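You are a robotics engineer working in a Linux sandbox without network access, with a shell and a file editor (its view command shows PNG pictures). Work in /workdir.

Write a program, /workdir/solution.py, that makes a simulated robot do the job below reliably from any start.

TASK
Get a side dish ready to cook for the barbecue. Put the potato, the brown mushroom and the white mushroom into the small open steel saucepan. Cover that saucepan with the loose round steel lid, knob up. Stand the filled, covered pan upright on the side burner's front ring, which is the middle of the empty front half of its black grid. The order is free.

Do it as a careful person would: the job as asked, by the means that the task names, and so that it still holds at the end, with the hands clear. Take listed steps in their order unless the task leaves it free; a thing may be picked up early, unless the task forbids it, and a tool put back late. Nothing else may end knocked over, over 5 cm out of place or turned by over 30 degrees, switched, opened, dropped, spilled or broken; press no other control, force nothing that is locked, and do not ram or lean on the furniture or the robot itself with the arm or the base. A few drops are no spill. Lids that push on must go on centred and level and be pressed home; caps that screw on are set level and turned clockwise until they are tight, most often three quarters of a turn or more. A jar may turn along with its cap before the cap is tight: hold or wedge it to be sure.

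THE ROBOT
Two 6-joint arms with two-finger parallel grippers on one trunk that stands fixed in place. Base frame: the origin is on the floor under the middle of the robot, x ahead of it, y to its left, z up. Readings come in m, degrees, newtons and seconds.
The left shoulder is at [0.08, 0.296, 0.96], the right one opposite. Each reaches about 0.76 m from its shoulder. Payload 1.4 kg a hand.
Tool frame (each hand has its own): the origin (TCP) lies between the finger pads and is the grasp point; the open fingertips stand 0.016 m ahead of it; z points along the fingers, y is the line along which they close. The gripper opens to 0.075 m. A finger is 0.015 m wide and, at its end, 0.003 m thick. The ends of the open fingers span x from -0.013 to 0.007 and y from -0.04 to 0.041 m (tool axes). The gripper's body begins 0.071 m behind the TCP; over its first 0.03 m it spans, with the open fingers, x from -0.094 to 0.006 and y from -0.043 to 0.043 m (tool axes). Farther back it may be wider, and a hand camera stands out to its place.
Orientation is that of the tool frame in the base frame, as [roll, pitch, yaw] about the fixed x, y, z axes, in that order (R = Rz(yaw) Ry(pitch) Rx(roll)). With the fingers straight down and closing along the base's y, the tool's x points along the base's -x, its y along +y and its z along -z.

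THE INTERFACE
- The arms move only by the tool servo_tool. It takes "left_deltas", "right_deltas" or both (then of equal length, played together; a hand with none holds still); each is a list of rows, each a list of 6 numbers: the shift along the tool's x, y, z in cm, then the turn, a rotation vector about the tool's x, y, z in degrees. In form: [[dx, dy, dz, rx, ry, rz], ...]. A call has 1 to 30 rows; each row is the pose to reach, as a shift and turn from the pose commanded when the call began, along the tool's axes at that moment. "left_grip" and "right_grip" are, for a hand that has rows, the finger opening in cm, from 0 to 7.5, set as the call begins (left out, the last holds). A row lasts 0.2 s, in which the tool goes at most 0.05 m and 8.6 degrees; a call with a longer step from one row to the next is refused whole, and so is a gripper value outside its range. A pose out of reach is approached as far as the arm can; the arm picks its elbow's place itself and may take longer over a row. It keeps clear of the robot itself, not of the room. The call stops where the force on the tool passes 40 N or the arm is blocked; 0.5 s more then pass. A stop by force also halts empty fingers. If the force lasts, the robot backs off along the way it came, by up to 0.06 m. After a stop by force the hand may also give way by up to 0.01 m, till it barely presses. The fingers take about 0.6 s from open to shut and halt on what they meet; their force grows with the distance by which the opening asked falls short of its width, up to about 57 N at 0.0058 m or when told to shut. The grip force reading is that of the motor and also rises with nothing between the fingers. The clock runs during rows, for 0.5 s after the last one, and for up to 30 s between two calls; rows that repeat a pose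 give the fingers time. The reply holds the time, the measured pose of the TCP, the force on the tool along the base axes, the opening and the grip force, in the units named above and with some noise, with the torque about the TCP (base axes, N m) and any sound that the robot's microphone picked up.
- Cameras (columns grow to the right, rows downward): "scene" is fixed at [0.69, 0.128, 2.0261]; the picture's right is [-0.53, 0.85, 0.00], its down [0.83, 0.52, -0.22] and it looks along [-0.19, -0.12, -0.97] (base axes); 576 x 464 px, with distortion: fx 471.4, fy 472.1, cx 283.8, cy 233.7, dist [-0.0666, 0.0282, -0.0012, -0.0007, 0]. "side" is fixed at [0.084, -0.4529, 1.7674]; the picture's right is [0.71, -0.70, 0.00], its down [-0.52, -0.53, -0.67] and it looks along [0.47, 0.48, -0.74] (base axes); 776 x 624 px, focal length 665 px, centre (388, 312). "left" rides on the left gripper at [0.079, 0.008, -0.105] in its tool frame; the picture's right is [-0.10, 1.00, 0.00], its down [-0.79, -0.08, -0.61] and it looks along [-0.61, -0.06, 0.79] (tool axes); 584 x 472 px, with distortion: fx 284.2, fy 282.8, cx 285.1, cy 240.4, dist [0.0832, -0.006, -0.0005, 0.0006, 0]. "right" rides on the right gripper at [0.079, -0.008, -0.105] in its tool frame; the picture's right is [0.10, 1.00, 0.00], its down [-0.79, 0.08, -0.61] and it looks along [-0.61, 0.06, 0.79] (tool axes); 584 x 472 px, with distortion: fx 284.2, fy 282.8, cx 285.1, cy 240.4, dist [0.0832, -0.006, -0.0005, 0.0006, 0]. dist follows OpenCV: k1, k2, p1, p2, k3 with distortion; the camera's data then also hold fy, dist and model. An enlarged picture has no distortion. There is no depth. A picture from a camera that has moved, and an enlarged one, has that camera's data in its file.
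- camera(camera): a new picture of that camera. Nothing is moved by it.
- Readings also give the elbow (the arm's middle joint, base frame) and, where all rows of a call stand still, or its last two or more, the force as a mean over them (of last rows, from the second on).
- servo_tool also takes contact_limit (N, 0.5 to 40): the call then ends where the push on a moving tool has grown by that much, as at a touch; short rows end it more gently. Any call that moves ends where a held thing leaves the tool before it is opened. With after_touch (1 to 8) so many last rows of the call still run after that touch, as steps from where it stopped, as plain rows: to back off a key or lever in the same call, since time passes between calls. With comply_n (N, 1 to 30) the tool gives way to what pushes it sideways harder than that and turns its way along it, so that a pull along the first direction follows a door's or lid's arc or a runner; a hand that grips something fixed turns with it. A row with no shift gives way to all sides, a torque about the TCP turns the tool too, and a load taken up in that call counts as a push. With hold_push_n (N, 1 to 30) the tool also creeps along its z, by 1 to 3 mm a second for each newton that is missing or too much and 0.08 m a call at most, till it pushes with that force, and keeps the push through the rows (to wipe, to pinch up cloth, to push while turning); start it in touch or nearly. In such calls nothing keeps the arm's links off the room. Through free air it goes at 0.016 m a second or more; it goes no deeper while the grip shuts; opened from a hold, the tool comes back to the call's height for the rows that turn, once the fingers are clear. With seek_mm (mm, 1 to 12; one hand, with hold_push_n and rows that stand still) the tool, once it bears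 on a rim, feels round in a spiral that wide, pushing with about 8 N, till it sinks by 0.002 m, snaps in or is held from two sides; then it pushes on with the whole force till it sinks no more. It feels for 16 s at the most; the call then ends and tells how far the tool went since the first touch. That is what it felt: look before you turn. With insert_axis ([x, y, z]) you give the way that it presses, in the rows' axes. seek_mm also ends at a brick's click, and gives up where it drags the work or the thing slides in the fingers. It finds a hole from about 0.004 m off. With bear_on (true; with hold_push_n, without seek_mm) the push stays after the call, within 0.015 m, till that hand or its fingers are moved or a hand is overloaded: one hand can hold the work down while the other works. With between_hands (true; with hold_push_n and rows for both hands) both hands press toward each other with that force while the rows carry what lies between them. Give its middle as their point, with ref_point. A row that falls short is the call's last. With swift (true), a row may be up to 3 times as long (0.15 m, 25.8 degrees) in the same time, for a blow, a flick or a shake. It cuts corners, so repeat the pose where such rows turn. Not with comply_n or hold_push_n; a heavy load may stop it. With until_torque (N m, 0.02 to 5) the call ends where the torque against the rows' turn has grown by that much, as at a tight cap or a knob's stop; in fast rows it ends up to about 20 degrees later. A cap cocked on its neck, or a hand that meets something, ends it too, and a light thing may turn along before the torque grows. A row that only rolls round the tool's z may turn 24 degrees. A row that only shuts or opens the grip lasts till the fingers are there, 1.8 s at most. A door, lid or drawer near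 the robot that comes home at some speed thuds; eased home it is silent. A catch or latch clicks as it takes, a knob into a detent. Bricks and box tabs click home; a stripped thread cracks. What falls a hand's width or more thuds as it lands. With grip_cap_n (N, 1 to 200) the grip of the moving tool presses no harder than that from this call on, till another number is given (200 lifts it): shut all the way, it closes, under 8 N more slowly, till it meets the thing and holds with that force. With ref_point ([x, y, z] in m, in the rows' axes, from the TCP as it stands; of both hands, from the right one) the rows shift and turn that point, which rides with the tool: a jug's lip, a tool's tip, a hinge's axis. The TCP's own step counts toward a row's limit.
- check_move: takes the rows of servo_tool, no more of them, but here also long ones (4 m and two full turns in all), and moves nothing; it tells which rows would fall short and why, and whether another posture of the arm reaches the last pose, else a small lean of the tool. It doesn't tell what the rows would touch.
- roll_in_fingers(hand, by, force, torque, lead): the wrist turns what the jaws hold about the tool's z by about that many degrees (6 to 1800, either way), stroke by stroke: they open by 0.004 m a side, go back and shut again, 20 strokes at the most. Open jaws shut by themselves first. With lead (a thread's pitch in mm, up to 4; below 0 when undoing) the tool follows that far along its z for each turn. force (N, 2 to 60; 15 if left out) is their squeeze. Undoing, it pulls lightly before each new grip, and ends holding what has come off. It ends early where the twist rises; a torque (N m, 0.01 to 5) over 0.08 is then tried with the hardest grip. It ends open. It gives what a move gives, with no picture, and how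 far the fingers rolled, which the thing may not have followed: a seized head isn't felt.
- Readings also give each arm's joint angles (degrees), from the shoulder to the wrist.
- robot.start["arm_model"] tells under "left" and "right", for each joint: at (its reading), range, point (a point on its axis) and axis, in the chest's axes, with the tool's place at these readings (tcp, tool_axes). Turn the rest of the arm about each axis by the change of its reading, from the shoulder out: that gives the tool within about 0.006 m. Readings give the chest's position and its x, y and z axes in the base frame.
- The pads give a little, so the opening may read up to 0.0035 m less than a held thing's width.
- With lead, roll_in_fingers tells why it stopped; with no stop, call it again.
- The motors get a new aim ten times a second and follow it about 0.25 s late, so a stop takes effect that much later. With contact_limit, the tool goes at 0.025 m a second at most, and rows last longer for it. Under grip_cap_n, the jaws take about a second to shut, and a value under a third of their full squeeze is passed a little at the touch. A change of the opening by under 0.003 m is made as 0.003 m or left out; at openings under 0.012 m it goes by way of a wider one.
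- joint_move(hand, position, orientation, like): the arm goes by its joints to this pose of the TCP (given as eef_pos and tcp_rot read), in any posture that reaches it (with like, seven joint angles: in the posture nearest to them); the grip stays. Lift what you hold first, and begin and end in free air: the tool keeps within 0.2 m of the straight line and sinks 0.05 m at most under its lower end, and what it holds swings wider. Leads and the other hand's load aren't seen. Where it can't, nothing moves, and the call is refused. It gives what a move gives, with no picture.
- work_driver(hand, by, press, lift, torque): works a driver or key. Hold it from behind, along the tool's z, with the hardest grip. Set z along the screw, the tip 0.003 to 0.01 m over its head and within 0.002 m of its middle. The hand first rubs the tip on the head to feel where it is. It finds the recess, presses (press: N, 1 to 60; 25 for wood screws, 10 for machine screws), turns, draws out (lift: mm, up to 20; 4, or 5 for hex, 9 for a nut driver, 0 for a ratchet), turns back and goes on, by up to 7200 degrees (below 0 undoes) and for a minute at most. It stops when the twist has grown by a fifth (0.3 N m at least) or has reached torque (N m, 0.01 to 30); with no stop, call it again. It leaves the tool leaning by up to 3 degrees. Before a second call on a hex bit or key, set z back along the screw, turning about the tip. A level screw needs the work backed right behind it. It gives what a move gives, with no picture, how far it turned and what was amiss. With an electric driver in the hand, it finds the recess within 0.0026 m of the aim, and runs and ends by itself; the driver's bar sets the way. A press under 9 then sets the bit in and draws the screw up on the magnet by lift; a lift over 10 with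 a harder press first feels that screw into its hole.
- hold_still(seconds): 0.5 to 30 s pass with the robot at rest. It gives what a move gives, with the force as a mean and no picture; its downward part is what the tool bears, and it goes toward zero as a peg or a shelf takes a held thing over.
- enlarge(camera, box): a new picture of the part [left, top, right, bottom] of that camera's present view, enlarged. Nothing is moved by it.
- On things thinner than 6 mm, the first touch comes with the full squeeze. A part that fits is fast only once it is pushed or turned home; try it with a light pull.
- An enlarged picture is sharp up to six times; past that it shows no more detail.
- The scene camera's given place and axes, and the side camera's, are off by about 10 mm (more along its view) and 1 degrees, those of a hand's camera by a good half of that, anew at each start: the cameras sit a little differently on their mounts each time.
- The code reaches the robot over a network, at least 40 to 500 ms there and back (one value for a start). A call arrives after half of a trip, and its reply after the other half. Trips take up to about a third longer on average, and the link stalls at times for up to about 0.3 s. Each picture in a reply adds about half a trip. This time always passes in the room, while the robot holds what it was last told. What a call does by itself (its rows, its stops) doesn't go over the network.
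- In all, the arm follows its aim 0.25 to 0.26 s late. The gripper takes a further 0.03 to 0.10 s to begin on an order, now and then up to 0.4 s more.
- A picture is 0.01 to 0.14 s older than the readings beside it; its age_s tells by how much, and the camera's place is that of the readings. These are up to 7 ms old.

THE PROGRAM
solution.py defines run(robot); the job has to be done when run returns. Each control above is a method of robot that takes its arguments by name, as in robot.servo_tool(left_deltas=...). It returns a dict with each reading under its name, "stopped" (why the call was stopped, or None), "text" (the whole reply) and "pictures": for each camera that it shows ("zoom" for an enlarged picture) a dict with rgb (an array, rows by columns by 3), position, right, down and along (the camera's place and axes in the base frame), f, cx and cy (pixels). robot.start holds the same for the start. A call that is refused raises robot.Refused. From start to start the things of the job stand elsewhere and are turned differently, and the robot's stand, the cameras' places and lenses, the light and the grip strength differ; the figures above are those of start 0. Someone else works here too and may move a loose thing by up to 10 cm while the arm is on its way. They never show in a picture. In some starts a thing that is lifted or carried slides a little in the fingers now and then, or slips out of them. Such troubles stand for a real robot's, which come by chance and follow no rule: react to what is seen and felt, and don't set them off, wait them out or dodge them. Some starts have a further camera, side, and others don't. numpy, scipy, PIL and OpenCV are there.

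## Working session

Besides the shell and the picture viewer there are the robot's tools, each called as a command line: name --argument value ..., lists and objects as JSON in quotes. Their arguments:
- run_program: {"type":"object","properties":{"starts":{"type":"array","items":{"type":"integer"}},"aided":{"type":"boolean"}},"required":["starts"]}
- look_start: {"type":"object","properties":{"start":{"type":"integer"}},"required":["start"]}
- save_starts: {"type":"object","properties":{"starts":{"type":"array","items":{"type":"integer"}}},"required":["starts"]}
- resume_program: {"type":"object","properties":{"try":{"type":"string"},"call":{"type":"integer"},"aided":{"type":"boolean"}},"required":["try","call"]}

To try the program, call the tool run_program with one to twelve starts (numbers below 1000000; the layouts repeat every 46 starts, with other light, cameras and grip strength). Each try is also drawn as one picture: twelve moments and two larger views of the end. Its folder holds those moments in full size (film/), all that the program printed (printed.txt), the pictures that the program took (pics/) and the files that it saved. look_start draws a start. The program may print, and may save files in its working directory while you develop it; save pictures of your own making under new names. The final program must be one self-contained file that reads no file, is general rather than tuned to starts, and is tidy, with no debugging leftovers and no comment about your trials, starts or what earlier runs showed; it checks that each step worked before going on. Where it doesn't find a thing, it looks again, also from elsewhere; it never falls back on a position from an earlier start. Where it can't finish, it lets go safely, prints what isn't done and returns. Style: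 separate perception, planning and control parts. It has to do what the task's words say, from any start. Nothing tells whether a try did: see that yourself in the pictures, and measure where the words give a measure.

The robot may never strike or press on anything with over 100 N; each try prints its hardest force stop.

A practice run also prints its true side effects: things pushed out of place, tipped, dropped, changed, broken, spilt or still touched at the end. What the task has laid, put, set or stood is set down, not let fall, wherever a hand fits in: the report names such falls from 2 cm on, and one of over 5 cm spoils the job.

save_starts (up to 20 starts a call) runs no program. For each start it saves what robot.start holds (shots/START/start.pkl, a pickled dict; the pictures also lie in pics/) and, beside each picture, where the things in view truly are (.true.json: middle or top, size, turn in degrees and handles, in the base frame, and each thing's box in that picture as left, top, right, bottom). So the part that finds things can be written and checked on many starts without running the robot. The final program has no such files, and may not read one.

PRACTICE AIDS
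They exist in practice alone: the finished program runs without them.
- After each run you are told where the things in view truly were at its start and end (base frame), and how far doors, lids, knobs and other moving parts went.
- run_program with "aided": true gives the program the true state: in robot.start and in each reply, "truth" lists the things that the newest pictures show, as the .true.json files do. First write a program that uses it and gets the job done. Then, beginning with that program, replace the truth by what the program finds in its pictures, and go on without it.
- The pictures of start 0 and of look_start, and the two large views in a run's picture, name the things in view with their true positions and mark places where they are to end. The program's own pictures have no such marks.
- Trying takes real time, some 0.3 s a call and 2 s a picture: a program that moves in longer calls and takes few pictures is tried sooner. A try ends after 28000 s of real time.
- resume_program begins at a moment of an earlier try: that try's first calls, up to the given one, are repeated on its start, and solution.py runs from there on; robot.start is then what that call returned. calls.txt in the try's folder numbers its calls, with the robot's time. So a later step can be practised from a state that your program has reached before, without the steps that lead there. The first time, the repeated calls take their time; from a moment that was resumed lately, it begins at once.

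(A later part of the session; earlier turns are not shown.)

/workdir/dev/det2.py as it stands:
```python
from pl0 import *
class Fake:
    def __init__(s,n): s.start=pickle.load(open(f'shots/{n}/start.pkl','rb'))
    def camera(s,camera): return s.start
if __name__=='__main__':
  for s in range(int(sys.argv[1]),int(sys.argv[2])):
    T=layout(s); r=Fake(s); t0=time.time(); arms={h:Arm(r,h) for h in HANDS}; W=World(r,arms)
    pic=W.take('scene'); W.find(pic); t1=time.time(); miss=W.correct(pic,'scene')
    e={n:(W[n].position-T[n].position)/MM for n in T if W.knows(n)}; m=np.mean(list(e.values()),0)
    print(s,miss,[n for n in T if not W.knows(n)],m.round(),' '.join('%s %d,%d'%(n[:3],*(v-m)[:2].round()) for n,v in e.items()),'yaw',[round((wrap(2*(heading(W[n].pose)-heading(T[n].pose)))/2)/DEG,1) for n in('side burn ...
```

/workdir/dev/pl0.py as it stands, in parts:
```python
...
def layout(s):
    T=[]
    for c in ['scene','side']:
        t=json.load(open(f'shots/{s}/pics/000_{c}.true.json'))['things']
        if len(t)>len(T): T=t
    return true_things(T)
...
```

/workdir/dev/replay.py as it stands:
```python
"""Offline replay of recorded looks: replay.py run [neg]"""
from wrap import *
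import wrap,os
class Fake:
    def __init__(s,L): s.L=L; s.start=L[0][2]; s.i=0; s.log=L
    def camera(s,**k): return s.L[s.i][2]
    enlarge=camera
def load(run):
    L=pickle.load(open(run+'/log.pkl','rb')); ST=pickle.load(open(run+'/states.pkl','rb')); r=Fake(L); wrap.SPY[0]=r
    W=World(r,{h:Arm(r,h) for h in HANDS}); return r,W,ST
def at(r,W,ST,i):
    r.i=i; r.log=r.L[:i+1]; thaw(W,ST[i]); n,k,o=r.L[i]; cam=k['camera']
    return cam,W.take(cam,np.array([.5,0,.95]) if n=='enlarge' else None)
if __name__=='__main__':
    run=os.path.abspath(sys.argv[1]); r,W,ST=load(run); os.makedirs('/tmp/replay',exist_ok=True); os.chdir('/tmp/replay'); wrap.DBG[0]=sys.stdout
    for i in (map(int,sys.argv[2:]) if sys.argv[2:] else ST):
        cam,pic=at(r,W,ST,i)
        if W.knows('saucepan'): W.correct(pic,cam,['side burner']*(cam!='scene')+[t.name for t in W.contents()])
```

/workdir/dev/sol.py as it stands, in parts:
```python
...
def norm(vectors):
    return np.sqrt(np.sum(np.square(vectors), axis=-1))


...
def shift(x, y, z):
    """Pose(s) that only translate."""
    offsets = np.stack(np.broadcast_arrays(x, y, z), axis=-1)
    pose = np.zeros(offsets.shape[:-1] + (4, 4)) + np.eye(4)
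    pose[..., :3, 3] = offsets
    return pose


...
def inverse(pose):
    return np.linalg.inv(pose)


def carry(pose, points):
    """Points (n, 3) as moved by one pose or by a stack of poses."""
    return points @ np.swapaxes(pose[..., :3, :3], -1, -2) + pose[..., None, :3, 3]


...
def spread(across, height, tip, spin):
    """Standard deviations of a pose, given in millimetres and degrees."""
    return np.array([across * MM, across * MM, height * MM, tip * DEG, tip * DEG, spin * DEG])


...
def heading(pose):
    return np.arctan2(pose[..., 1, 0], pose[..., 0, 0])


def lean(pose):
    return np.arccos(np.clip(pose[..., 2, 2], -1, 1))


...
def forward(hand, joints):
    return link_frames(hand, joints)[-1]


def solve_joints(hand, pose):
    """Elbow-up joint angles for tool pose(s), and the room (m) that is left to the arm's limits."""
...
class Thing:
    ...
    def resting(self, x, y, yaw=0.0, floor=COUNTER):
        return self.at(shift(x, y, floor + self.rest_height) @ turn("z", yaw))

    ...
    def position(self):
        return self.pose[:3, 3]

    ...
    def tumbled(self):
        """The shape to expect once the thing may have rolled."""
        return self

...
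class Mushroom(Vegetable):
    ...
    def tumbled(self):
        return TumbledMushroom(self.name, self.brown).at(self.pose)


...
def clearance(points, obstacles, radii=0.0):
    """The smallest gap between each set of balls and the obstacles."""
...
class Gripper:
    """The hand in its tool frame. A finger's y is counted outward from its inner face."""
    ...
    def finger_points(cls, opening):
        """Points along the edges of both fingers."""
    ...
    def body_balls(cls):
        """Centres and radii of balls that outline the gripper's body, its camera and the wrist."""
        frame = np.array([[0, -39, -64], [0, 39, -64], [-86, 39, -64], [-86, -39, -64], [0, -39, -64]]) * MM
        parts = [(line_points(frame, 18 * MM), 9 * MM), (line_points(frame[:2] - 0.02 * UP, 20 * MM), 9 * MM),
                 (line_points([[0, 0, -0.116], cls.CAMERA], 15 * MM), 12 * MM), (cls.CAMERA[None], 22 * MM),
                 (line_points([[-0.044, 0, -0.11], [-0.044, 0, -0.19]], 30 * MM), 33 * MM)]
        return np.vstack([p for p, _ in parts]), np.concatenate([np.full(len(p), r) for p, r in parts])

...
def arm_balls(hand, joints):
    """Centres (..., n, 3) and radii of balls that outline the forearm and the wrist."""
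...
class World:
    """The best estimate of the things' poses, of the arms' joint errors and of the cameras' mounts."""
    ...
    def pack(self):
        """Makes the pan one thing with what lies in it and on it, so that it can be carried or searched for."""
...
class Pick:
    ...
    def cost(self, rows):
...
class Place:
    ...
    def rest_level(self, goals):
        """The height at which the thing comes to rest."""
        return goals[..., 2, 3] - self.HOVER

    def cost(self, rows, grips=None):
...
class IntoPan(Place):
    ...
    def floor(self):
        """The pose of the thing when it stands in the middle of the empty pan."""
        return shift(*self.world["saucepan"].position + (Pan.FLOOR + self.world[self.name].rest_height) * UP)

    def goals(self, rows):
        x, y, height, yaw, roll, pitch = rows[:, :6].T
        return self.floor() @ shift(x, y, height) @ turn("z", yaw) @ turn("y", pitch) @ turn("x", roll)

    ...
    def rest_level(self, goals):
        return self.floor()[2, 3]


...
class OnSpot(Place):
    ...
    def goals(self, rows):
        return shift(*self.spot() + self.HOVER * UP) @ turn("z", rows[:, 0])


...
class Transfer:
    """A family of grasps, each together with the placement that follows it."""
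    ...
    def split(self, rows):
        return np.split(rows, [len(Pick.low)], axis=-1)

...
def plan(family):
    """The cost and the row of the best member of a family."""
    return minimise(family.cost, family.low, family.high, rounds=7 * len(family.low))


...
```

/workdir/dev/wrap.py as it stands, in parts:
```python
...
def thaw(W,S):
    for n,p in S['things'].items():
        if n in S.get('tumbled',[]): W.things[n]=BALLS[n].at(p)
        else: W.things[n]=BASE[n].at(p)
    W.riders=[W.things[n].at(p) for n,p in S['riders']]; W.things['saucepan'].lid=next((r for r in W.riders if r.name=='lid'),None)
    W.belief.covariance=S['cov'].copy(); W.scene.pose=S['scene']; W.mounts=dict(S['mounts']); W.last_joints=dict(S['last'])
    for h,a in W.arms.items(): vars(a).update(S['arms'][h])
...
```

View /workdir/pics/m.jpg

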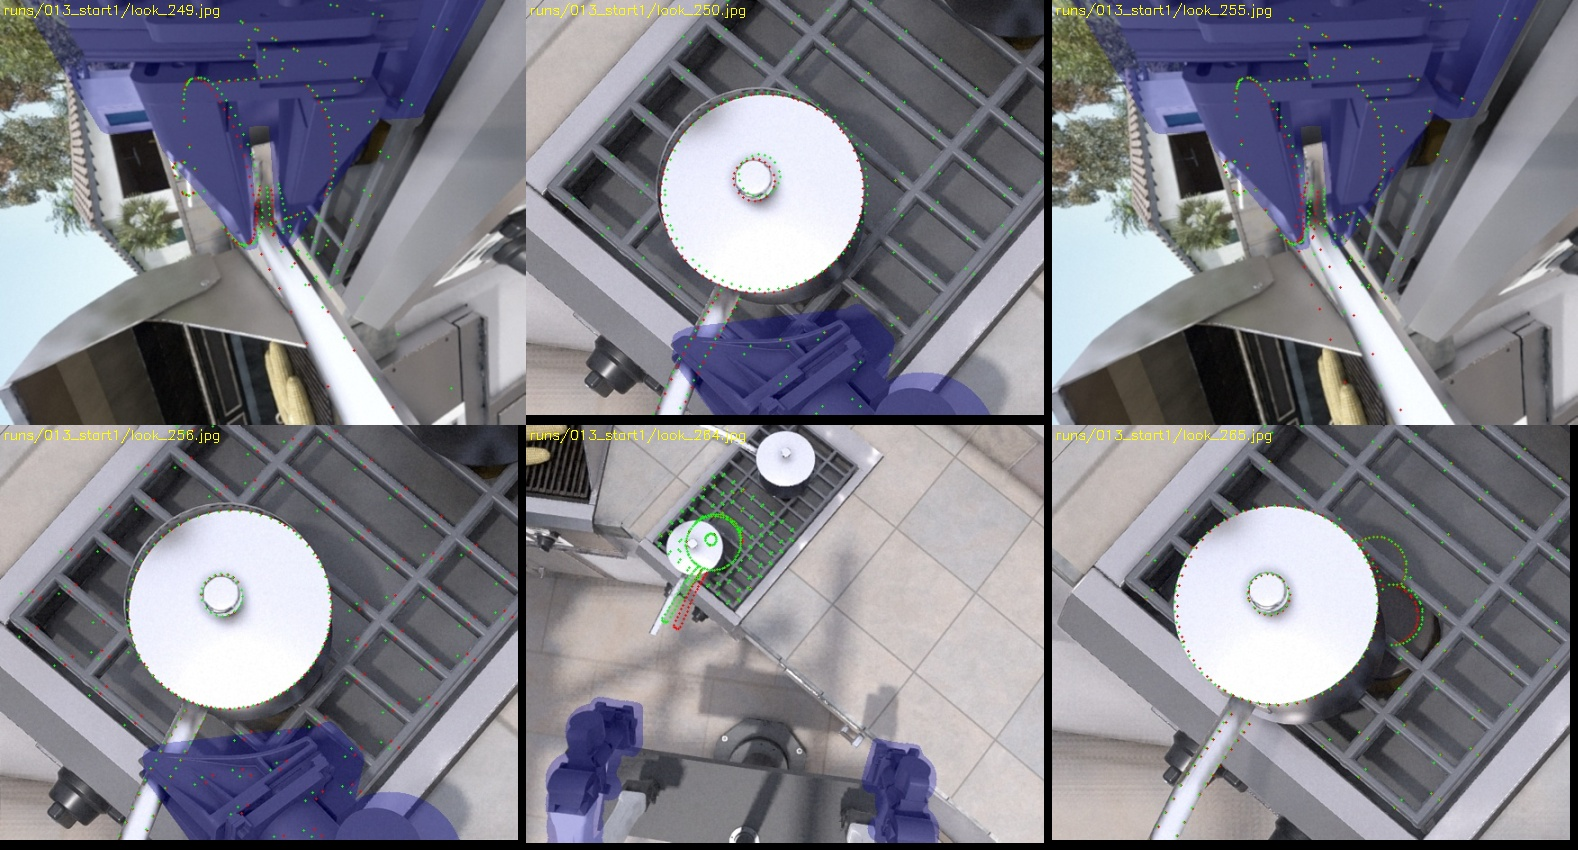

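```bash
cd /workdir; cat > dev/sweep.py <<'E'
"""sweep.py run first last truthcall statecall: clearance of the commanded rows to the true pan"""
from replay import *
run=sys.argv[1]; a,b,tc,sc=map(int,sys.argv[2:6]); r,W,ST=load(run); thaw(W,ST[sc]); L=r.L
T=L[tc][2]['truth']; p=[t for t in T if t['name']=='small saucepan'][0]; print(p)
y=p['yaw']*DEG; pan=W.things['saucepan'].resting(p['centre'][0]-.093*np.cos(y),p['centre'][1]-.093*np.sin(y),y,.948); print('true pan',pan.position,'est',W['saucepan'].position,heading(W['saucepan'].pose)/DEG, lean(W['saucepan'].pose)/DEG)
cmd={h:rd(L[0][2],h) for h in HANDS}
for i,(n,k,o) in enumerate(L):
    for h in HANDS:
        if n=='joint_move' and k['hand']==h: cmd[h]=rd({h+'_eef_pos':k['position'],h+'_tcp_rot':k['orientation']},h)
        if n=='servo_tool' and h+'_deltas' in k:
            for r_ in np.array(k[h+'_deltas']):
                D=shift(*r_[:3]/100); D[:3,:3]=Rotation.from_rotvec(r_[3:],degrees=True).as_matrix(); P=cmd[h]@D
                if a<=i<=b:
                    q=solve_joints(h,P)[0]+W.arms[h].offsets; Q=forward(h,q); bb,br=Gripper.body_balls(); ab,ar=arm_balls(h,q)
                    print(i,(Q[:3,3]/MM).round(),'z',Q[:3,2].round(2),'fing %.0f body %.0f arm %.0f'%(clearance(carry(Q,Gripper.finger_points(round(o[h+'_gripper_width'],3)))[None],[pan])[0]/MM,clearance(carry(Q,bb)[None],[pan],br)[0]/MM,clearance(ab[None],[pan],ar)[0]/MM))
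            cmd[h]=P
            if o['stopped'] or 'out of reach' in o['text']: cmd[h]=rd(o,h)
print(W.arms['left'].offsets/DEG,W.arms['left'].bias/DEG)
E
cd dev; python3 sweep.py ../runs/013_start1 258 262 256 256; python3 - <<'E'
import pickle
L=pickle.load(open('../runs/013_start1/log.pkl','rb'))
for i in (258,259,260,261,262): print(i,L[i][2]['text'][:900],'\n')
E
```

```text
{'name': 'small saucepan', 'centre': [0.691, 0.208, 1.025], 'size': [0.33, 0.144, 0.132], 'yaw': 170.0, 'tilt': 3, 'foot_top_z': [0.949, 1.101], 'handles': [[0.587, 0.228, 1.067]]}
true pan [0.78 0.19 0.95] est [0.78 0.19 0.96] 168.84260136256376 0.3191015117898819
258 [ 636.  213. 1077.] z [ 0.61  0.79 -0.08] fing -2 body 27 arm 15
258 [ 636.  213. 1076.] z [ 0.61  0.79 -0.08] fing -3 body 27 arm 15
258 [ 637.  213. 1074.] z [ 0.61  0.79 -0.09] fing -4 body 27 arm 15
258 [ 637.  213. 1072.] z [ 0.61  0.79 -0.09] fing -6 body 27 arm 15
258 [ 638.  212. 1070.] z [ 0.61  0.78 -0.09] fing -7 body 27 arm 15
258 [ 639.  212. 1067.] z [ 0.62  0.78 -0.1 ] fing -6 body 27 arm 15
258 [ 639.  212. 1064.] z [ 0.62  0.78 -0.1 ] fing -8 body 27 arm 15
258 [ 640.  211. 1061.] z [ 0.62  0.78 -0.1 ] fing -7 body 27 arm 15
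258 [ 641.  211. 1058.] z [ 0.62  0.78 -0.11] fing -4 body 27 arm 15
258 [ 641.  211. 1055.] z [ 0.62  0.77 -0.11] fing -2 body 27 arm 15
258 [ 642.  211. 1052.] z [ 0.62  0.77 -0.11] fing -2 body 27 arm 15
258 [ 643.  210. 1049.] z [ 0.63  0.77 -0.12] fing -4 body 27 arm 15
258 [ 643.  210. 1046.] z [ 0.63  0.77 -0.12] fing -6 body 27 arm 15
258 [ 644.  211. 1042.] z [ 0.63  0.77 -0.12] fing -7 body 27 arm 15
258 [ 644.  211. 1039.] z [ 0.62  0.77 -0.12] fing -5 body 27 arm 15
258 [ 645.  211. 1035.] z [ 0.62  0.77 -0.12] fing -6 body 27 arm 15
258 [ 646.  212. 1033.] z [ 0.62  0.77 -0.12] fing -4 body 27 arm 15
258 [ 646.  212. 1031.] z [ 0.62  0.77 -0.12] fing -3 body 27 arm 15
258 [ 646.  212. 1030.] z [ 0.62  0.77 -0.13] fing -2 body 27 arm 15
258 [ 646.  212. 1029.] z [ 0.62  0.77 -0.13] fing -2 body 27 arm 15
259 [ 646.  212. 1029.] z [ 0.62  0.77 -0.13] fing -6 body 27 arm 15
259 [ 646.  212. 1029.] z [ 0.62  0.77 -0.13] fing -6 body 27 arm 15
260 [ 643.  210. 1044.] z [ 0.62  0.78 -0.11] fing -1 body 27 arm 15
260 [ 643.  210. 1044.] z [ 0.62  0.78 -0.11] fing -1 body 27 arm 15
261 [ 644.  210. 1041.] z [ 0.62  0.78 -0.12] fing -2 body 27 arm 15
261 [ 645.  210. 1036.] z [ 0.62  0.77 -0.13] fing -5 body 27 arm 15
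261 [ 640.  204. 1036.] z [ 0.62  0.77 -0.13] fing -6 body 27 arm 15
261 [ 635.  196. 1037.] z [ 0.62  0.77 -0.13] fing -3 body 27 arm 15
261 [ 629.  189. 1038.] z [ 0.62  0.77 -0.13] fing 5 body 27 arm 15
261 [ 623.  182. 1039.] z [ 0.62  0.77 -0.13] fing 13 body 27 arm 15
261 [ 617.  175. 1040.] z [ 0.62  0.77 -0.13] fing 21 body 27 arm 15
261 [ 614.  171. 1041.] z [ 0.62  0.77 -0.13] fing 26 body 27 arm 15
261 [ 612.  169. 1041.] z [ 0.62  0.77 -0.13] fing 28 body 27 arm 15
262 [ 616.  171. 1037.] z [ 0.62  0.77 -0.13] fing 25 body 27 arm 15
262 [ 621.  175. 1040.] z [ 0.63  0.76 -0.15] fing 19 body 27 arm 15
262 [ 618.  182. 1060.] z [ 0.66  0.72 -0.19] fing 18 body 27 arm 15
262 [ 610.  193. 1085.] z [ 0.7   0.67 -0.26] fing 7 body 27 arm 15
262 [ 596.  209. 1110.] z [ 0.72  0.6  -0.33] fing 15 body 27 arm 15
262 [ 575.  231. 1127.] z [ 0.73  0.54 -0.41] fing 28 body 27 arm 15
262 [ 550.  255. 1137.] z [ 0.72  0.48 -0.5 ] fing 36 body 27 arm 15
262 [ 520.  277. 1140.] z [ 0.7   0.43 -0.57] fing 45 body 27 arm 15
262 [ 488.  295. 1139.] z [ 0.67  0.38 -0.64] fing 60 body 27 arm 15
262 [ 453.  308. 1136.] z [ 0.63  0.32 -0.7 ] fing 60 body 27 arm 15
262 [ 417.  315. 1133.] z [ 0.6   0.26 -0.76] fing 60 body 27 arm 15
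262 [ 381.  317. 1128.] z [ 0.56  0.2  -0.8 ] fing 60 body 27 arm 15
262 [ 344.  314. 1124.] z [ 0.53  0.13 -0.84] fing 60 body 27 arm 15
262 [ 314.  309. 1121.] z [ 0.51  0.07 -0.86] fing 60 body 27 arm 15
262 [ 293.  304. 1118.] z [ 0.49  0.03 -0.87] fing 60 body 27 arm 15
262 [ 279.  300. 1116.] z [ 0.48  0.   -0.88] fing 60 body 27 arm 15
262 [ 274.  298. 1115.] z [ 0.47 -0.01 -0.88] fing 60 body 27 arm 15
[-0.3  -0.33  0.29  2.16 -1.54 -2.4 ] [ 0.06  0.59  0.2   0.86 -0.9  -0.11]
258 clock: 489.2
left_eef_pos: [0.6422, 0.2143, 1.0481]
left_tcp_rot: [95.9, -24.5, 140.7]
left_ft_force: [-6.1, 1.6, 3.3]
left_wrist_torque: [0.01, 0.61, -0.14]
left_gripper_width: 0.0157
left_grip_force: 55.3
left_joint angles: [25.3, 60.6, 0.0, 45.9, 9.0, 167.4, -89.6]
left_elbow: [0.2859, 0.193, 1.0901]
right_eef_pos: [0.2754, -0.303, 1.1141]
right_tcp_rot: [-178.9, 29.3, -179.3]
right_ft_force: [-0.4, 0.1, 1.3]
right_wrist_torque: [-0.01, -0.04, 0.0]
right_gripper_width: 0.0428
right_grip_force: 0.2
right_joint angles: [-0.1, -21.0, 0.0, 91.4, 80.3, 90.8, -0.6]
right_elbow: [-0.015, -0.3, 1.206]
left joints allow a turn about the tool's z of: [30.0, -200.0]
chest position: [-0.0002, -0.0001, 0.9598]
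chest axes: [[1.0, 0.0, 0.0001], [0.0, 1.0, 0.0], [-0.0001, 0.0, 1.0]] 

259 clock: 490.9
left_eef_pos: [0.6421, 0.2137, 1.0483]
left_tcp_rot: [96.0, -25.5, 140.6]
left_ft_force: [4.1, -2.6, -0.4]
left_mean force: [5.19, -2.88, 1.16]
left_wrist_torque: [0.03, 0.08, 0.01]
left_gripper_width: 0.0308
left_grip_force: 0.2
left_joint angles: [25.4, 60.5, 0.0, 46.1, 9.1, 167.4, -90.5]
left_elbow: [0.2859, 0.193, 1.0901]
left hand out of reach, approached as far as the arm can: row 1 (row 1: the arm is stretched; short by 0.0 m and 4.0 degrees)
right_eef_pos: [0.2754, -0.303, 1.1141]
right_tcp_rot: [-178.9, 29.3, -179.3]
right_ft_force: [0.5, 1.1, -0.2]
right_mean force: [-0.01, 0.26, 0.13]
right_wrist_torque: [-0.03, -0.02, 0.0]
right_gripper_width: 0.0428
right_grip_force: 0.1
right_joint angles: [-0.1, -21.0, 0.0, 91.4, 80.3, 90.8, -0.6]
right_elbow: [-0.015, -0.3, 1.206]
left joints allow a turn about the tool's z of: [30.0, -210.0]
chest position: [-0.0001, -0.0001 

260 clock: 492.1
left_eef_pos: [0.6421, 0.2137, 1.0483]
left_tcp_rot: [96.0, -25.5, 140.6]
left_ft_force: [3.8, -2.0, 0.6]
left_mean force: [3.86, -2.43, 0.68]
left_wrist_torque: [0.06, 0.11, 0.03]
left_gripper_width: 0.0308
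left_grip_force: 0.1
left_joint angles: [25.4, 60.5, 0.0, 46.1, 9.1, 167.4, -90.5]
left_elbow: [0.2859, 0.193, 1.0901]
right_eef_pos: [0.2754, -0.303, 1.1141]
right_tcp_rot: [-178.9, 29.3, -179.3]
right_ft_force: [0.7, 0.5, -1.0]
right_mean force: [0.32, 0.21, 0.0]
right_wrist_torque: [-0.03, -0.04, -0.01]
right_gripper_width: 0.0428
right_grip_force: 0.1
right_joint angles: [-0.1, -21.0, 0.0, 91.4, 80.3, 90.8, -0.6]
right_elbow: [-0.015, -0.3, 1.206]
left joints allow a turn about the tool's z of: [30.0, -210.0]
chest position: [-0.0001, -0.0001, 0.9598]
chest axes: [[1.0, 0.0, 0.0], [0.0, 1.0, 0.0], [0.0, 0.0, 1.0]] 

261 clock: 494.8
left_eef_pos: [0.6213, 0.1764, 1.038]
left_tcp_rot: [96.7, -18.4, 140.1]
left_ft_force: [4.0, -0.4, 1.9]
left_wrist_torque: [-0.04, 0.06, -0.08]
left_gripper_width: 0.0308
left_grip_force: 0.8
left_joint angles: [29.7, 63.6, 0.0, 37.7, 27.0, 169.8, -70.7]
left_elbow: [0.2831, 0.173, 1.0771]
right_eef_pos: [0.2754, -0.303, 1.1141]
right_tcp_rot: [-178.9, 29.3, -179.3]
right_ft_force: [1.0, 0.0, 0.3]
right_wrist_torque: [-0.04, -0.02, 0.0]
right_gripper_width: 0.0428
right_grip_force: 0.1
right_joint angles: [-0.1, -21.0, 0.0, 91.4, 80.3, 90.8, -0.6]
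right_elbow: [-0.015, -0.3, 1.206]
left joints allow a turn about the tool's z of: [50.0, -190.0]
chest position: [-0.0001, -0.0001, 0.9598]
chest axes: [[1.0, 0.0, 0.0], [0.0, 1.0, 0.0], [0.0, 0.0, 1.0]] 

262 clock: 500.2
left_eef_pos: [0.2912, 0.3083, 1.1018]
left_tcp_rot: [177.5, 31.7, 177.6]
left_ft_force: [1.9, -0.9, 1.8]
left_wrist_torque: [0.05, -0.03, 0.01]
left_gripper_width: 0.0308
left_grip_force: 0.0
left_joint angles: [-1.0, -21.7, 0.0, 96.0, 73.9, 90.6, -2.9]
left_elbow: [-0.0179, 0.299, 1.2049]
right_eef_pos: [0.2754, -0.3029, 1.1141]
right_tcp_rot: [-178.9, 29.3, -179.3]
right_ft_force: [0.2, -0.3, -0.4]
right_wrist_torque: [-0.01, -0.02, -0.03]
right_gripper_width: 0.0428
right_grip_force: 0.1
right_joint angles: [-0.1, -21.0, 0.0, 91.4, 80.3, 90.8, -0.6]
right_elbow: [-0.015, -0.3, 1.206]
left joints allow a turn about the tool's z of: [120.0, -130.0]
chest position: [-0.0001, -0.0001, 0.9598]
chest axes: [[1.0, 0.0, 0.0], [0.0, 1.0, 0.0], [0.0, 0.0, 1.0]] 
```

```bash
cd /workdir; for r in 012_start0 012_start2 013_start1 013_start13 013_start2 013_start6; do echo $r; grep "SURVEY" runs/$r/dbg.txt | cut -c1-200 | awk '!s[$0]++' | tail -n +5 | head -12 | grep -B1 "true" | grep -v '^--' | tail -8; done 2>&1 | cut -c1-190 | head -60; python3 - <<'E'
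import pickle
L=pickle.load(open('runs/013_start1/log.pkl','rb'))
for i in (0,170,175,180,183,188):
    for t in L[i][2].get('truth',[]) or []:
        if t['name'] in('small saucepan lid','mushroom'): print(i,t)
E
```

```text
012_start0
96 SURVEY est  pan 531,-55,921 y-167 | L 132,-312,0 | P 22,-16,28 | B 10,49,47 | W 35,128,25 | ring -2,363,27
96 SURVEY true pan 533,-63,920 y-167 | M 7,37,25 top66 t58 | M 33,128,22 top44 t0 | P 18,-15,30 top57 t0 | L 130,-317,19 top39 t0 | ring -5,360,28
136 SURVEY est  pan 528,-51,921 y-166 | L 136,-307,-1 | P 22,-15,28 | B 11,50,47 | W -37,0,49 | ring -5,362,27
136 SURVEY true pan 532,-63,920 y-167 | M 9,37,24 top66 t58 | M -39,-7,24 top62 t46 | P 19,-15,30 top57 t0 | L 131,-317,19 top39 t0 | ring -4,360,28
178 SURVEY est  pan 529,-51,921 y-167 | L -1,0,85 | P 19,-16,28 | B 11,50,48 | W -38,-2,46 | ring -7,363,27
178 SURVEY true pan 532,-63,920 y-167 | M 9,37,24 top66 t58 | M -39,-7,24 top62 t46 | P 19,-15,30 top57 t0 | L -1,0,106 top125 t0 | ring -4,360,28
215 SURVEY est  pan 519,310,941 y-163 | L -1,2,87 | P 22,-12,28 | B 6,53,48 | W -36,-4,47 | ring 1,2,6
215 SURVEY true pan 531,299,948 y-165 | M 7,38,24 top66 t58 | M -39,-8,24 top62 t46 | P 19,-13,30 top57 t0 | L -2,1,106 top125 t0 | ring -3,-2,0
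012_start2
013_start1
151 SURVEY est  pan 530,-68,920 y148 | L 5,-325,0 | P -1,22,28 | B 18,-30,44 | W -27,-31,59 | ring 251,261,28
151 SURVEY true pan 532,-71,920 y148 | M 20,-28,24 top64 t45 | M -28,-28,25 top65 t49 | P -1,24,30 top57 t0 | L -1,-326,19 top39 t0 | ring 251,258,28
184 SURVEY est  pan 527,-69,920 y148 | L -6,-2,84 | P 2,23,28 | B 21,-29,44 | W -24,-30,59 | ring 253,262,28
184 SURVEY true pan 532,-71,920 y148 | M 20,-28,24 top64 t45 | M -28,-28,25 top65 t49 | P -1,24,30 top57 t0 | L -9,-2,107 top131 t3 | ring 251,258,28
217 SURVEY est  pan 750,198,983 y170 |  | ring 31,-6,-35
217 SURVEY true pan 758,200,968 y171 | M 31,-18,40 top80 t45 | M -13,-37,39 top79 t47 | P -9,22,43 top72 t3 | L -10,-4,120 top144 t3 | ring 25,-13,-20
223 SURVEY est  pan 751,196,981 y170 |  | ring 29,-6,-32
223 SURVEY true pan 760,199,967 y171 | M 31,-19,38 top78 t45 | M -14,-38,38 top77 t48 | P -9,21,42 top70 t3 | L -10,-5,119 top143 t3 | ring 23,-12,-19
013_start13
123 SURVEY est  pan 536,-60,921 y-166 | L 230,-265,-1 | P 25,-12,26 | B -35,-19,47 | W -5,40,51 | ring 4,359,27
123 SURVEY true pan 532,-62,920 y-167 | M -35,-22,26 top67 t57 | M -2,38,24 top61 t49 | P 23,-11,30 top57 t0 | L 232,-265,19 top39 t0 | ring -4,359,28
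166 SURVEY est  pan 539,-59,921 y-166 | L -10,-3,114 | P 24,-12,27 | B -36,-20,47 | W -7,39,51 | ring -1,358,27
166 SURVEY true pan 532,-62,920 y-167 | M -35,-22,25 top65 t56 | M -3,38,24 top60 t48 | P 23,-11,30 top57 t0 | L -10,1,135 top168 t9 | ring -4,359,28
186 SURVEY est  pan 536,-57,925 y-166 | L -2,-3,82 | P 28,-14,22 | B -32,-21,43 | W -3,38,47 | ring 3,356,23
186 SURVEY true pan 532,-62,920 y-167 | M -35,-22,25 top65 t56 | M -3,38,24 top60 t48 | P 23,-11,30 top57 t0 | L -5,0,106 top125 t0 | ring -4,359,28
228 SURVEY est  pan 536,301,941 y-160 | L -1,4,81 | P 29,-12,22 | B -31,-24,42 | W -8,37,45 | ring 3,-2,6
228 SURVEY true pan 531,303,948 y-161 | M -32,-26,25 top67 t57 | M -4,38,24 top61 t49 | P 24,-9,30 top57 t0 | L -5,-1,106 top125 t0 | ring -3,-6,0
013_start2
97 SURVEY est  pan 529,5,921 y-167 | L 134,-245,-1 | P 24,0,29 | B -18,38,50 | W 35,127,25 | ring -1,362,27
97 SURVEY true pan 533,7,920 y-167 | M -22,33,24 top62 t48 | M 33,129,22 top44 t0 | P 21,1,30 top57 t0 | L 134,-244,19 top39 t0 | ring -5,361,28
136 SURVEY est  pan 530,4,921 y-168 | L 134,-245,-1 | P 24,0,29 | B -18,40,49 | W -33,-22,43 | ring 0,363,26
136 SURVEY true pan 532,8,920 y-167 | M -22,32,24 top62 t48 | M -35,-25,28 top60 t23 | P 22,0,30 top57 t0 | L 135,-245,19 top39 t0 | ring -4,360,28
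174 SURVEY est  pan 530,4,921 y-167 | L -2,1,82 | P 23,0,29 | B -19,39,49 | W -34,-22,43 | ring -2,363,26
174 SURVEY true pan 532,8,920 y-167 | M -22,32,24 top62 t48 | M -35,-25,28 top60 t23 | P 22,0,30 top57 t0 | L -2,1,106 top125 t0 | ring -4,360,28
213 SURVEY est  pan 534,365,944 y-54 | L -4,-3,83 | P -13,21,29 | B -31,-34,50 | W 31,-22,43 | ring -2,1,3
213 SURVEY true pan 530,368,948 y-54 | M -21,-32,24 top62 t48 | M 37,-22,28 top61 t24 | P -9,21,30 top57 t0 | L -1,-2,106 top125 t0 | ring -2,0,0
013_start6
94 SURVEY est  pan 482,-21,920 y-168 | L 186,-302,0 | P 18,-2,29 | B -42,110,26 | W -29,7,46 | ring 0,362,27
94 SURVEY true pan 496,-29,920 y-168 | M -43,111,22 top44 t0 | M -37,11,24 top63 t51 | P 16,-1,30 top57 t0 | L 184,-301,19 top39 t0 | ring -3,362,28
129 SURVEY est  pan 482,-21,920 y-168 | L 186,-302,0 | P 18,-2,29 | B -23,-34,58 | W -29,8,46 | ring -1,362,27
129 SURVEY true pan 496,-29,920 y-168 | M -25,-33,46 top78 t29 | M -37,11,24 top63 t51 | P 17,-1,30 top57 t0 | L 184,-301,19 top39 t0 | ring -3,362,28
169 SURVEY est  pan 482,-21,920 y-168 | L -5,-1,81 | P 19,-2,29 | B -22,-34,58 | W -28,8,46 | ring -2,362,27
169 SURVEY true pan 496,-29,920 y-168 | M -25,-33,46 top78 t29 | M -37,11,24 top63 t51 | P 17,-1,30 top57 t0 | L -6,-1,106 top126 t0 | ring -3,362,28
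212 SURVEY est  pan 486,340,948 y-47 | L 3,1,82 | P -9,16,29 | B 39,-2,58 | W 6,-29,46 | ring -5,0,0
212 SURVEY true pan 503,337,948 y-59 | M 40,-12,24 top61 t46 | M -3,-40,24 top63 t51 | P -5,16,30 top57 t0 | L 2,-5,106 top125 t0 | ring -10,-5,0
0 {'name': 'mushroom', 'centre': [0.578, 0.038, 0.942], 'size': [0.05, 0.05, 0.044], 'yaw': -90.0, 'tilt': 0, 'foot_top_z': [0.92, 0.964]}
0 {'name': 'mushroom', 'centre': [0.646, -0.005, 0.942], 'size': [0.05, 0.05, 0.044], 'yaw': -90.0, 'tilt': 0, 'foot_top_z': [0.92, 0.964]}
0 {'name': 'small saucepan lid', 'centre': [0.529, -0.397, 0.939], 'size': [0.148, 0.148, 0.039], 'yaw': -68.0, 'tilt': 0, 'foot_top_z': [0.92, 0.959], 'handles': [[0.529, -0.397, 0.954]]}
170 {'name': 'mushroom', 'centre': [0.552, -0.099, 0.944], 'size': [0.05, 0.05, 0.044], 'yaw': -74.0, 'tilt': 45, 'foot_top_z': [0.904, 0.984]}
170 {'name': 'mushroom', 'centre': [0.504, -0.099, 0.945], 'size': [0.05, 0.05, 0.044], 'yaw': -37.0, 'tilt': 49, 'foot_top_z': [0.906, 0.985]}
170 {'name': 'small saucepan lid', 'centre': [0.532, -0.068, 1.065], 'size': [0.148, 0.148, 0.039], 'yaw': -87.0, 'tilt': 2, 'foot_top_z': [1.042, 1.087], 'handles': [[0.532, -0.068, 1.079]]}
175 {'name': 'mushroom', 'centre': [0.552, -0.099, 0.944], 'size': [0.05, 0.05, 0.044], 'yaw': -74.0, 'tilt': 45, 'foot_top_z': [0.904, 0.984]}
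175 {'name': 'mushroom', 'centre': [0.504, -0.099, 0.945], 'size': [0.05, 0.05, 0.044], 'yaw': -37.0, 'tilt': 49, 'foot_top_z': [0.906, 0.985]}
175 {'name': 'small saucepan lid', 'centre': [0.528, -0.071, 1.053], 'size': [0.148, 0.148, 0.039], 'yaw': -87.0, 'tilt': 3, 'foot_top_z': [1.029, 1.077], 'handles': [[0.527, -0.071, 1.068]]}
180 {'name': 'mushroom', 'centre': [0.552, -0.099, 0.944], 'size': [0.05, 0.05, 0.044], 'yaw': -74.0, 'tilt': 45, 'foot_top_z': [0.904, 0.984]}
180 {'name': 'mushroom', 'centre': [0.504, -0.099, 0.945], 'size': [0.05, 0.05, 0.044], 'yaw': -37.0, 'tilt': 49, 'foot_top_z': [0.906, 0.985]}
180 {'name': 'small saucepan lid', 'centre': [0.523, -0.073, 1.027], 'size': [0.148, 0.148, 0.039], 'yaw': -87.0, 'tilt': 3, 'foot_top_z': [1.003, 1.051], 'handles': [[0.524, -0.073, 1.042]]}
183 {'name': 'mushroom', 'centre': [0.552, -0.099, 0.944], 'size': [0.05, 0.05, 0.044], 'yaw': -74.0, 'tilt': 45, 'foot_top_z': [0.904, 0.984]}
183 {'name': 'mushroom', 'centre': [0.504, -0.099, 0.945], 'size': [0.05, 0.05, 0.044], 'yaw': -37.0, 'tilt': 49, 'foot_top_z': [0.906, 0.985]}
183 {'name': 'small saucepan lid', 'centre': [0.523, -0.073, 1.027], 'size': [0.148, 0.148, 0.039], 'yaw': -87.0, 'tilt': 3, 'foot_top_z': [1.003, 1.051], 'handles': [[0.524, -0.073, 1.042]]}
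188 {'name': 'mushroom', 'centre': [0.552, -0.099, 0.944], 'size': [0.05, 0.05, 0.044], 'yaw': -74.0, 'tilt': 45, 'foot_top_z': [0.904, 0.984]}
188 {'name': 'mushroom', 'centre': [0.504, -0.099, 0.945], 'size': [0.05, 0.05, 0.044], 'yaw': -37.0, 'tilt': 49, 'foot_top_z': [0.906, 0.985]}
188 {'name': 'small saucepan lid', 'centre': [0.523, -0.073, 1.027], 'size': [0.148, 0.148, 0.039], 'yaw': -87.0, 'tilt': 3, 'foot_top_z': [1.003, 1.051], 'handles': [[0.524, -0.073, 1.042]]}
```

```bash
cd /workdir; tail -n 12 runs/013_start{2,6,13}/printed.txt | cut -c1-200; cat dev/pl3.py; cat dev/table.py | head -30
```

```text
==> runs/013_start2/printed.txt <==
12 PLAN r P PotatoIntoPan 4
59 PLAN l B MushroomIntoPan 7
97 PLAN l W MushroomIntoPan 7
136 PLAN r L OnPan 1
174 PLAN l S OnRing 0
cpu 111 clock 449.4 calls 214

==> runs/013_start6/printed.txt <==
11 PLAN r P PotatoIntoPan 1
54 PLAN l W MushroomIntoPan 6
94 PLAN l B MushroomIntoPan 10
129 PLAN r L OnPan 1
169 PLAN l S OnRing 0
cpu 119 clock 383.6 calls 213

==> runs/013_start13/printed.txt <==
12 PLAN r P PotatoIntoPan 2
48 PLAN r B MushroomIntoPan 6
82 PLAN l W MushroomIntoPan 9
123 PLAN r L OnPan 17
the saucepan is not where it was
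162 RECOVER the saucepan is not where it was
186 PLAN l S OnRing 0
cpu 119 clock 465.2 calls 229
from det2 import *
def true_world(s):
    r=Fake(s); arms={h:Arm(r,h) for h in HANDS}; W=World(r,arms)
    for t in layout(s).values(): W.put(t,spread(1,1,1,1))
    return W
def plan(W,h,n,P):
    pick,place=Pick(W,h,n),P(W,h,n); k,a,b=plan_transfer(pick,place); return k,pick.cost(a[None])[0],a,b,pick,place
if __name__=='__main__':
  for s in map(int,sys.argv[1:]):
    W=true_world(s); t0=time.time(); out=[]; pan=W['saucepan']
    k,kp,a,b,pick,place=plan(W,'right','potato',PotatoIntoPan); g=place.goals(b[None])[0]
    out.append('pot %.0f(%.0f) drop %.0f aside %.0f'%(k,kp,b[2]/MM,-(inverse(g)@place.floor())[1,3]/MM)); W.put(W['potato'].resting(*g[:2,3],heading(g),COUNTER+.003),spread(1,1,1,1))
    for n in ('brown mushroom','white mushroom'):
        R=[plan(W,h,n,MushroomIntoPan) for h in HANDS]; k,kp,a,b,pick,place=min(R,key=lambda r:r[0]); g=place.goals(b[None])[0]
        rest=place.rests[int((np.arctan2(b[1],b[0])+np.pi)/2/np.pi*72)%72]
        out.append('%s L%.0f R%.0f drop %.0f top %.0f r %.0f'%(n[0],R[0][0],R[1][0],(g[2,3]-rest)/MM,(rest+.023-COUNTER)/MM,norm(b[:2])/MM)); W.put(W[n].at(shift(*g[:2,3],rest)),spread(1,1,1,1))
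    k,kp,a,b,pick,place=plan(W,'right','lid',OnPan); out.append('lid r%.2f %.0f(%.0f)'%(norm(W['lid'].position[:2]-ARM_BASE['right'][:2]),k,kp))
    W.put(W['lid'].at(shift(*pan.position+.086*UP)),spread(1,1,1,1)); W.pack()
    k,kp,a,b,pick,place=plan(W,'left','saucepan',OnRing); out.append('pan %.0f(%.0f)'%(k,kp))
    print(s,' | '.join(out),round(time.time()-t0),flush=True)
import json,pickle,numpy as np,sys,os
for s in sorted(int(x) for x in os.listdir('shots')):
    T={}
    for c in ['scene','side','left','right']:
        p=f'shots/{s}/pics/000_{c}.true.json'
        if os.path.exists(p):
            t=json.load(open(p))['things']
            if len(t)>len(T): T=t
    d=pickle.load(open(f'shots/{s}/start.pkl','rb'))
    out=[]
    for t in T:
        n=t['name']
        if n=='mushroom': out.append(f"M {t['centre'][:2]} {t['size'][0]} {t['size'][2]}")
        elif n=='potato': out.append(f"P {t['centre'][:2]} {t['size']} {t['yaw']}")
        elif n=='small saucepan':
            y=np.radians(t['yaw']); c=np.array(t['centre'][:2])-np.array([np.cos(y),np.sin(y)])*(t['size'][0]/2-t['size'][1]/2)
            out.append(f"PAN {c.round(3)} {t['size']} {t['yaw']} z{t['foot_top_z']}")
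        elif n=='small saucepan lid': out.append(f"L {t['centre'][:2]} {t['size']} {t['tilt']}")
        elif n=='front ring': out.append(f"R {t['top']} {t['yaw']}")
        elif 'knob' in n or 'igniter' in n or 'drip' in n or 'support' in n: pass
        else: out.append('?'+n)
    print(s,' | '.join(out)); print('     ',d['left_eef_pos'],d['right_eef_pos'],d['pictures']['scene']['position'],d['pictures']['scene']['rgb'].shape,d['pictures']['scene']['f'], d['pictures']['side']['position'] if 'side' in d['pictures'] else None, d['chest position'])
```

```bash
cd /workdir/dev; cat det2.py | head -30; cat > pl4.py <<'E'
from det2 import *
def true_world(s):
    r=Fake(s); arms={h:Arm(r,h) for h in HANDS}; W=World(r,arms)
    for t in layout(s).values(): W.put(t,spread(1,1,1,1))
    return W
def go(W,h,n,P):
    t=Transfer(W,h,n,P); k,row=plan(t); a,b=t.split(row); return k,t.pick.cost(a[None])[0],a,b,t
if __name__=='__main__':
  for s in map(int,sys.argv[1:]):
    W=true_world(s); t0=time.time(); out=[]; pan=W['saucepan']
    rr=lambda n,h='right':norm(W[n].position[:2]-ARM_BASE[h][:2])
    k,kp,a,b,t=go(W,'right','potato',PotatoIntoPan); g=t.place.goals(b[None])[0]
    out.append('P r%.2f %.0f(%.0f) drop %.0f aside %.0f'%(rr('potato'),k,kp,b[2]/MM,-(inverse(g)@t.place.floor())[1,3]/MM)); W.put(W['potato'].resting(*g[:2,3],heading(g),COUNTER+.003),spread(1,1,1,1))
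    for n in ('brown mushroom','white mushroom'):
        R=[go(W,h,n,MushroomIntoPan) for h in HANDS]; k,kp,a,b,t=min(R,key=lambda r:r[0]); g=t.place.goals(b[None])[0]
        rest=t.place.rest_level(g)
        out.append('%s L%.0f R%.0f drop %.0f top %.0f'%(n[0],R[0][0],R[1][0],(g[2,3]-rest)/MM,(rest+.023-COUNTER)/MM)); W.put(W[n].tumbled().at(shift(*g[:2,3],rest)),spread(1,1,1,1))
    k,kp,a,b,t=go(W,'right','lid',OnPan); out.append('L r%.3f %.0f(%.0f) %s'%(rr('lid'),k,kp,(a[:3]/DEG).round()))
    W.put(W['lid'].at(shift(*pan.position+.086*UP)),spread(1,1,1,1)); W.pack()
    k,kp,a,b,t=go(W,'left','saucepan',OnRing); out.append('S %.0f(%.0f)'%(k,kp))
    print(s,' | '.join(out),round(time.time()-t0),flush=True)
E
export OMP_NUM_THREADS=1; (python3 pl4.py $(seq 0 17) > /tmp/pl_a.txt 2>&1 &) ; python3 pl4.py $(seq 18 35) > /tmp/pl_b.txt 2>&1; sleep 20; cat /tmp/pl_a.txt /tmp/pl_b.txt
```

```text
from pl0 import *
class Fake:
    def __init__(s,n): s.start=pickle.load(open(f'shots/{n}/start.pkl','rb'))
    def camera(s,camera): return s.start
if __name__=='__main__':
  for s in range(int(sys.argv[1]),int(sys.argv[2])):
    T=layout(s); r=Fake(s); t0=time.time(); arms={h:Arm(r,h) for h in HANDS}; W=World(r,arms)
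    pic=W.take('scene'); W.find(pic); t1=time.time(); miss=W.correct(pic,'scene')
    e={n:(W[n].position-T[n].position)/MM for n in T if W.knows(n)}; m=np.mean(list(e.values()),0)
    print(s,miss,[n for n in T if not W.knows(n)],m.round(),' '.join('%s %d,%d'%(n[:3],*(v-m)[:2].round()) for n,v in e.items()),'yaw',[round((wrap(2*(heading(W[n].pose)-heading(T[n].pose)))/2)/DEG,1) for n in('side burner','saucepan','potato') if W.knows(n)],round(t1-t0,1),round(time.time()-t1,1))
Traceback (most recent call last):
  File "/workdir/dev/pl4.py", line 10, in <module>
    W=true_world(s); t0=time.time(); out=[]; pan=W['saucepan']
  File "/workdir/dev/pl4.py", line 3, in true_world
    r=Fake(s); arms={h:Arm(r,h) for h in HANDS}; W=World(r,arms)
  File "/workdir/dev/det2.py", line 3, in __init__
    def __init__(s,n): s.start=pickle.load(open(f'shots/{n}/start.pkl','rb'))
                                           ~~~~^^^^^^^^^^^^^^^^^^^^^^^^^^^^^
FileNotFoundError: [Errno 2] No such file or directory: 'shots/0/start.pkl'
Traceback (most recent call last):
  File "/workdir/dev/pl4.py", line 10, in <module>
    W=true_world(s); t0=time.time(); out=[]; pan=W['saucepan']
  File "/workdir/dev/pl4.py", line 3, in true_world
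    r=Fake(s); arms={h:Arm(r,h) for h in HANDS}; W=World(r,arms)
  File "/workdir/dev/det2.py", line 3, in __init__
    def __init__(s,n): s.start=pickle.load(open(f'shots/{n}/start.pkl','rb'))
                                           ~~~~^^^^^^^^^^^^^^^^^^^^^^^^^^^^^
FileNotFoundError: [Errno 2] No such file or directory: 'shots/18/start.pkl'
```

```bash
cd /workdir; export OMP_NUM_THREADS=1; (python3 dev/pl4.py $(seq 0 17) > /tmp/pl_a.txt 2>&1 &) ; python3 dev/pl4.py $(seq 18 35) > /tmp/pl_b.txt 2>&1; sleep 10; cat /tmp/pl_a.txt /tmp/pl_b.txt
```

```text
Still running in the background as job /tmp/bash_jobs.1000/7586b06f5bcf (pid 4477).
```

```bash
cat /tmp/pl_a.txt /tmp/pl_b.txt
```

```text
0 P r0.51 2(0) drop 9 aside -16 | b L10 R4 drop 4 top 75 | w L12 R9 drop 14 top 75 | L r0.608 1(1) [ 7. 53.  0.] | S 0(0) 41
1 P r0.41 1(0) drop 6 aside 17 | b L2 R26 drop 4 top 71 | w L57 R44 drop 15 top 73 | L r0.479 1(1) [54. 54. -0.] | S 5(2) 42
2 P r0.52 6(2) drop 13 aside 19 | b L2 R9 drop 5 top 66 | w L7 R27 drop 16 top 72 | L r0.610 1(1) [10. 53.  0.] | S 0(0) 38
3 P r0.59 13(5) drop 26 aside -15 | b L11 R15 drop 18 top 77 | w L12 R108 drop 18 top 78 | L r0.710 22(22) [-2. 61. 21.] | S 0(0) 38
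4 P r0.54 2(1) drop 7 aside 14 | b L3 R6 drop 4 top 71 | w L5 R27 drop 11 top 73 | L r0.619 1(1) [35. 54.  0.] | S 0(0) 39
5 P r0.58 9(2) drop 26 aside -19 | b L3 R10 drop 4 top 71 | w L8 R74 drop 16 top 74 | L r0.645 1(1) [-12.  54.  -0.] | S 0(0) 39
6 P r0.57 1(1) drop 6 aside 16 | b L10 R6 drop 11 top 72 | w L7 R10 drop 14 top 72 | L r0.621 1(1) [-3. 53.  0.] | S 0(0) 37
7 P r0.48 2(1) drop 8 aside 18 | b L2 R3 drop 8 top 67 | w L6 R12 drop 9 top 74 | L r0.612 1(1) [-10.  54.   0.] | S 0(0) 37
8 P r0.54 3(1) drop 11 aside 18 | b L13 R8 drop 14 top 76 | w L12 R9 drop 12 top 75 | L r0.686 2(2) [-4. 56.  6.] | S 0(0) 34
9 P r0.59 2(1) drop 7 aside 17 | b L2 R9 drop 5 top 70 | w L6 R10 drop 13 top 71 | L r0.613 1(1) [-36.  53.  -0.] | S 0(0) 35
10 P r0.55 5(2) drop 15 aside -16 | b L12 R12 drop 15 top 79 | w L18 R36 drop 22 top 80 | L r0.650 1(1) [-8. 54. -0.] | S 0(0) 38
11 P r0.58 4(1) drop 12 aside -15 | b L13 R7 drop 14 top 75 | w L13 R37 drop 24 top 77 | L r0.656 1(1) [ 4. 53. -0.] | S 1(0) 38
12 P r0.48 2(1) drop 8 aside 18 | b L2 R3 drop 8 top 67 | w L6 R12 drop 9 top 74 | L r0.587 1(1) [37. 53. -0.] | S 0(0) 38
13 P r0.51 2(0) drop 9 aside -16 | b L10 R4 drop 4 top 75 | w L12 R9 drop 14 top 75 | L r0.705 13(13) [-7. 60. 18.] | S 0(0) 42
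14 P r0.57 9(2) drop 25 aside -19 | b L9 R11 drop 15 top 75 | w L11 R97 drop 22 top 76 | L r0.705 14(14) [  9.  60. -18.] | S 0(0) 39
15 P r0.55 1(1) drop 6 aside 15 | b L9 R6 drop 9 top 75 | w L12 R9 drop 15 top 74 | L r0.616 1(1) [-22.  53.   0.] | S 0(0) 44
16 P r0.50 2(1) drop 6 aside 18 | b L2 R7 drop 7 top 67 | w L6 R7 drop 13 top 71 | L r0.592 1(1) [ 0. 53. -0.] | S 0(0) 46
17 P r0.52 6(2) drop 13 aside 19 | b L2 R9 drop 5 top 66 | w L7 R27 drop 16 top 72 | L r0.609 1(1) [18. 53.  0.] | S 0(0) 42
18 P r0.55 5(2) drop 15 aside -16 | b L12 R12 drop 15 top 79 | w L18 R36 drop 22 top 80 | L r0.701 9(9) [ 2. 60. 16.] | S 0(0) 42
19 P r0.58 6(1) drop 19 aside -18 | b L14 R11 drop 15 top 79 | w L18 R27 drop 24 top 78 | L r0.732 61(61) [-8. 66. 50.] | S 1(0) 41
20 P r0.48 2(1) drop 8 aside 18 | b L2 R3 drop 8 top 67 | w L6 R12 drop 9 top 74 | L r0.656 1(1) [-2. 53.  0.] | S 0(0) 38
21 P r0.57 9(2) drop 25 aside -19 | b L9 R11 drop 15 top 75 | w L11 R97 drop 22 top 76 | L r0.702 10(10) [-1. 60. 16.] | S 0(0) 37
22 P r0.55 5(2) drop 15 aside -16 | b L12 R12 drop 15 top 79 | w L18 R36 drop 22 top 80 | L r0.726 59(59) [ 14.  64. -49.] | S 0(0) 38
23 P r0.71 15(10) drop 15 aside 19 | b L15 R10 drop 17 top 76 | w L12 R32 drop 21 top 75 | L r0.747 64(64) [ 12.  72. -63.] | S 1(0) 40
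24 P r0.55 2(1) drop 10 aside -18 | b L13 R5 drop 4 top 76 | w L12 R9 drop 13 top 75 | L r0.714 29(29) [-5. 62. 22.] | S 0(0) 38
25 P r0.64 30(25) drop 22 aside -20 | b L11 R9 drop 14 top 76 | w L9 R35 drop 17 top 74 | L r0.708 18(18) [-7. 61. 20.] | S 0(0) 36
26 P r0.60 12(4) drop 26 aside 21 | b L3 R38 drop 4 top 71 | w L6 R212 drop 14 top 73 | L r0.703 11(11) [  9.  60. -17.] | S 0(0) 34
27 P r0.48 2(1) drop 8 aside 18 | b L2 R3 drop 8 top 67 | w L6 R12 drop 9 top 74 | L r0.562 1(1) [40. 53.  0.] | S 0(0) 37
28 P r0.48 2(1) drop 8 aside 18 | b L2 R3 drop 8 top 67 | w L6 R12 drop 9 top 74 | L r0.564 1(1) [49. 54.  0.] | S 0(0) 38
29 P r0.63 2(1) drop 10 aside 19 | b L9 R5 drop 10 top 75 | w L9 R35 drop 14 top 75 | L r0.614 1(1) [-16.  53.  -0.] | S 0(0) 37
30 P r0.58 2(1) drop 9 aside -15 | b L2 R8 drop 5 top 67 | w L9 R26 drop 21 top 70 | L r0.683 1(1) [ 1. 56. -2.] | S 0(0) 39
31 P r0.48 2(1) drop 8 aside 18 | b L2 R3 drop 8 top 67 | w L6 R12 drop 9 top 74 | L r0.605 1(1) [-13.  54.   0.] | S 0(0) 40
32 P r0.40 1(1) drop 6 aside 17 | b L10 R26 drop 15 top 75 | w L16 R55 drop 24 top 76 | L r0.465 1(1) [ 7. 53.  0.] | S 5(2) 38
33 P r0.54 3(1) drop 11 aside 18 | b L13 R8 drop 14 top 76 | w L12 R9 drop 12 top 75 | L r0.673 1(1) [-5. 54.  0.] | S 0(0) 39
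34 P r0.64 20(3) drop 37 aside -14 | b L22 R47 drop 3 top 85 | w L29 R236 drop 4 top 89 | L r0.714 31(31) [ 14.  62. -22.] | S 0(0) 48
35 P r0.59 6(1) drop 16 aside -15 | b L10 R13 drop 12 top 79 | w L12 R68 drop 18 top 79 | L r0.723 50(50) [  -0.   54. -118.] | S 0(0) 51
```

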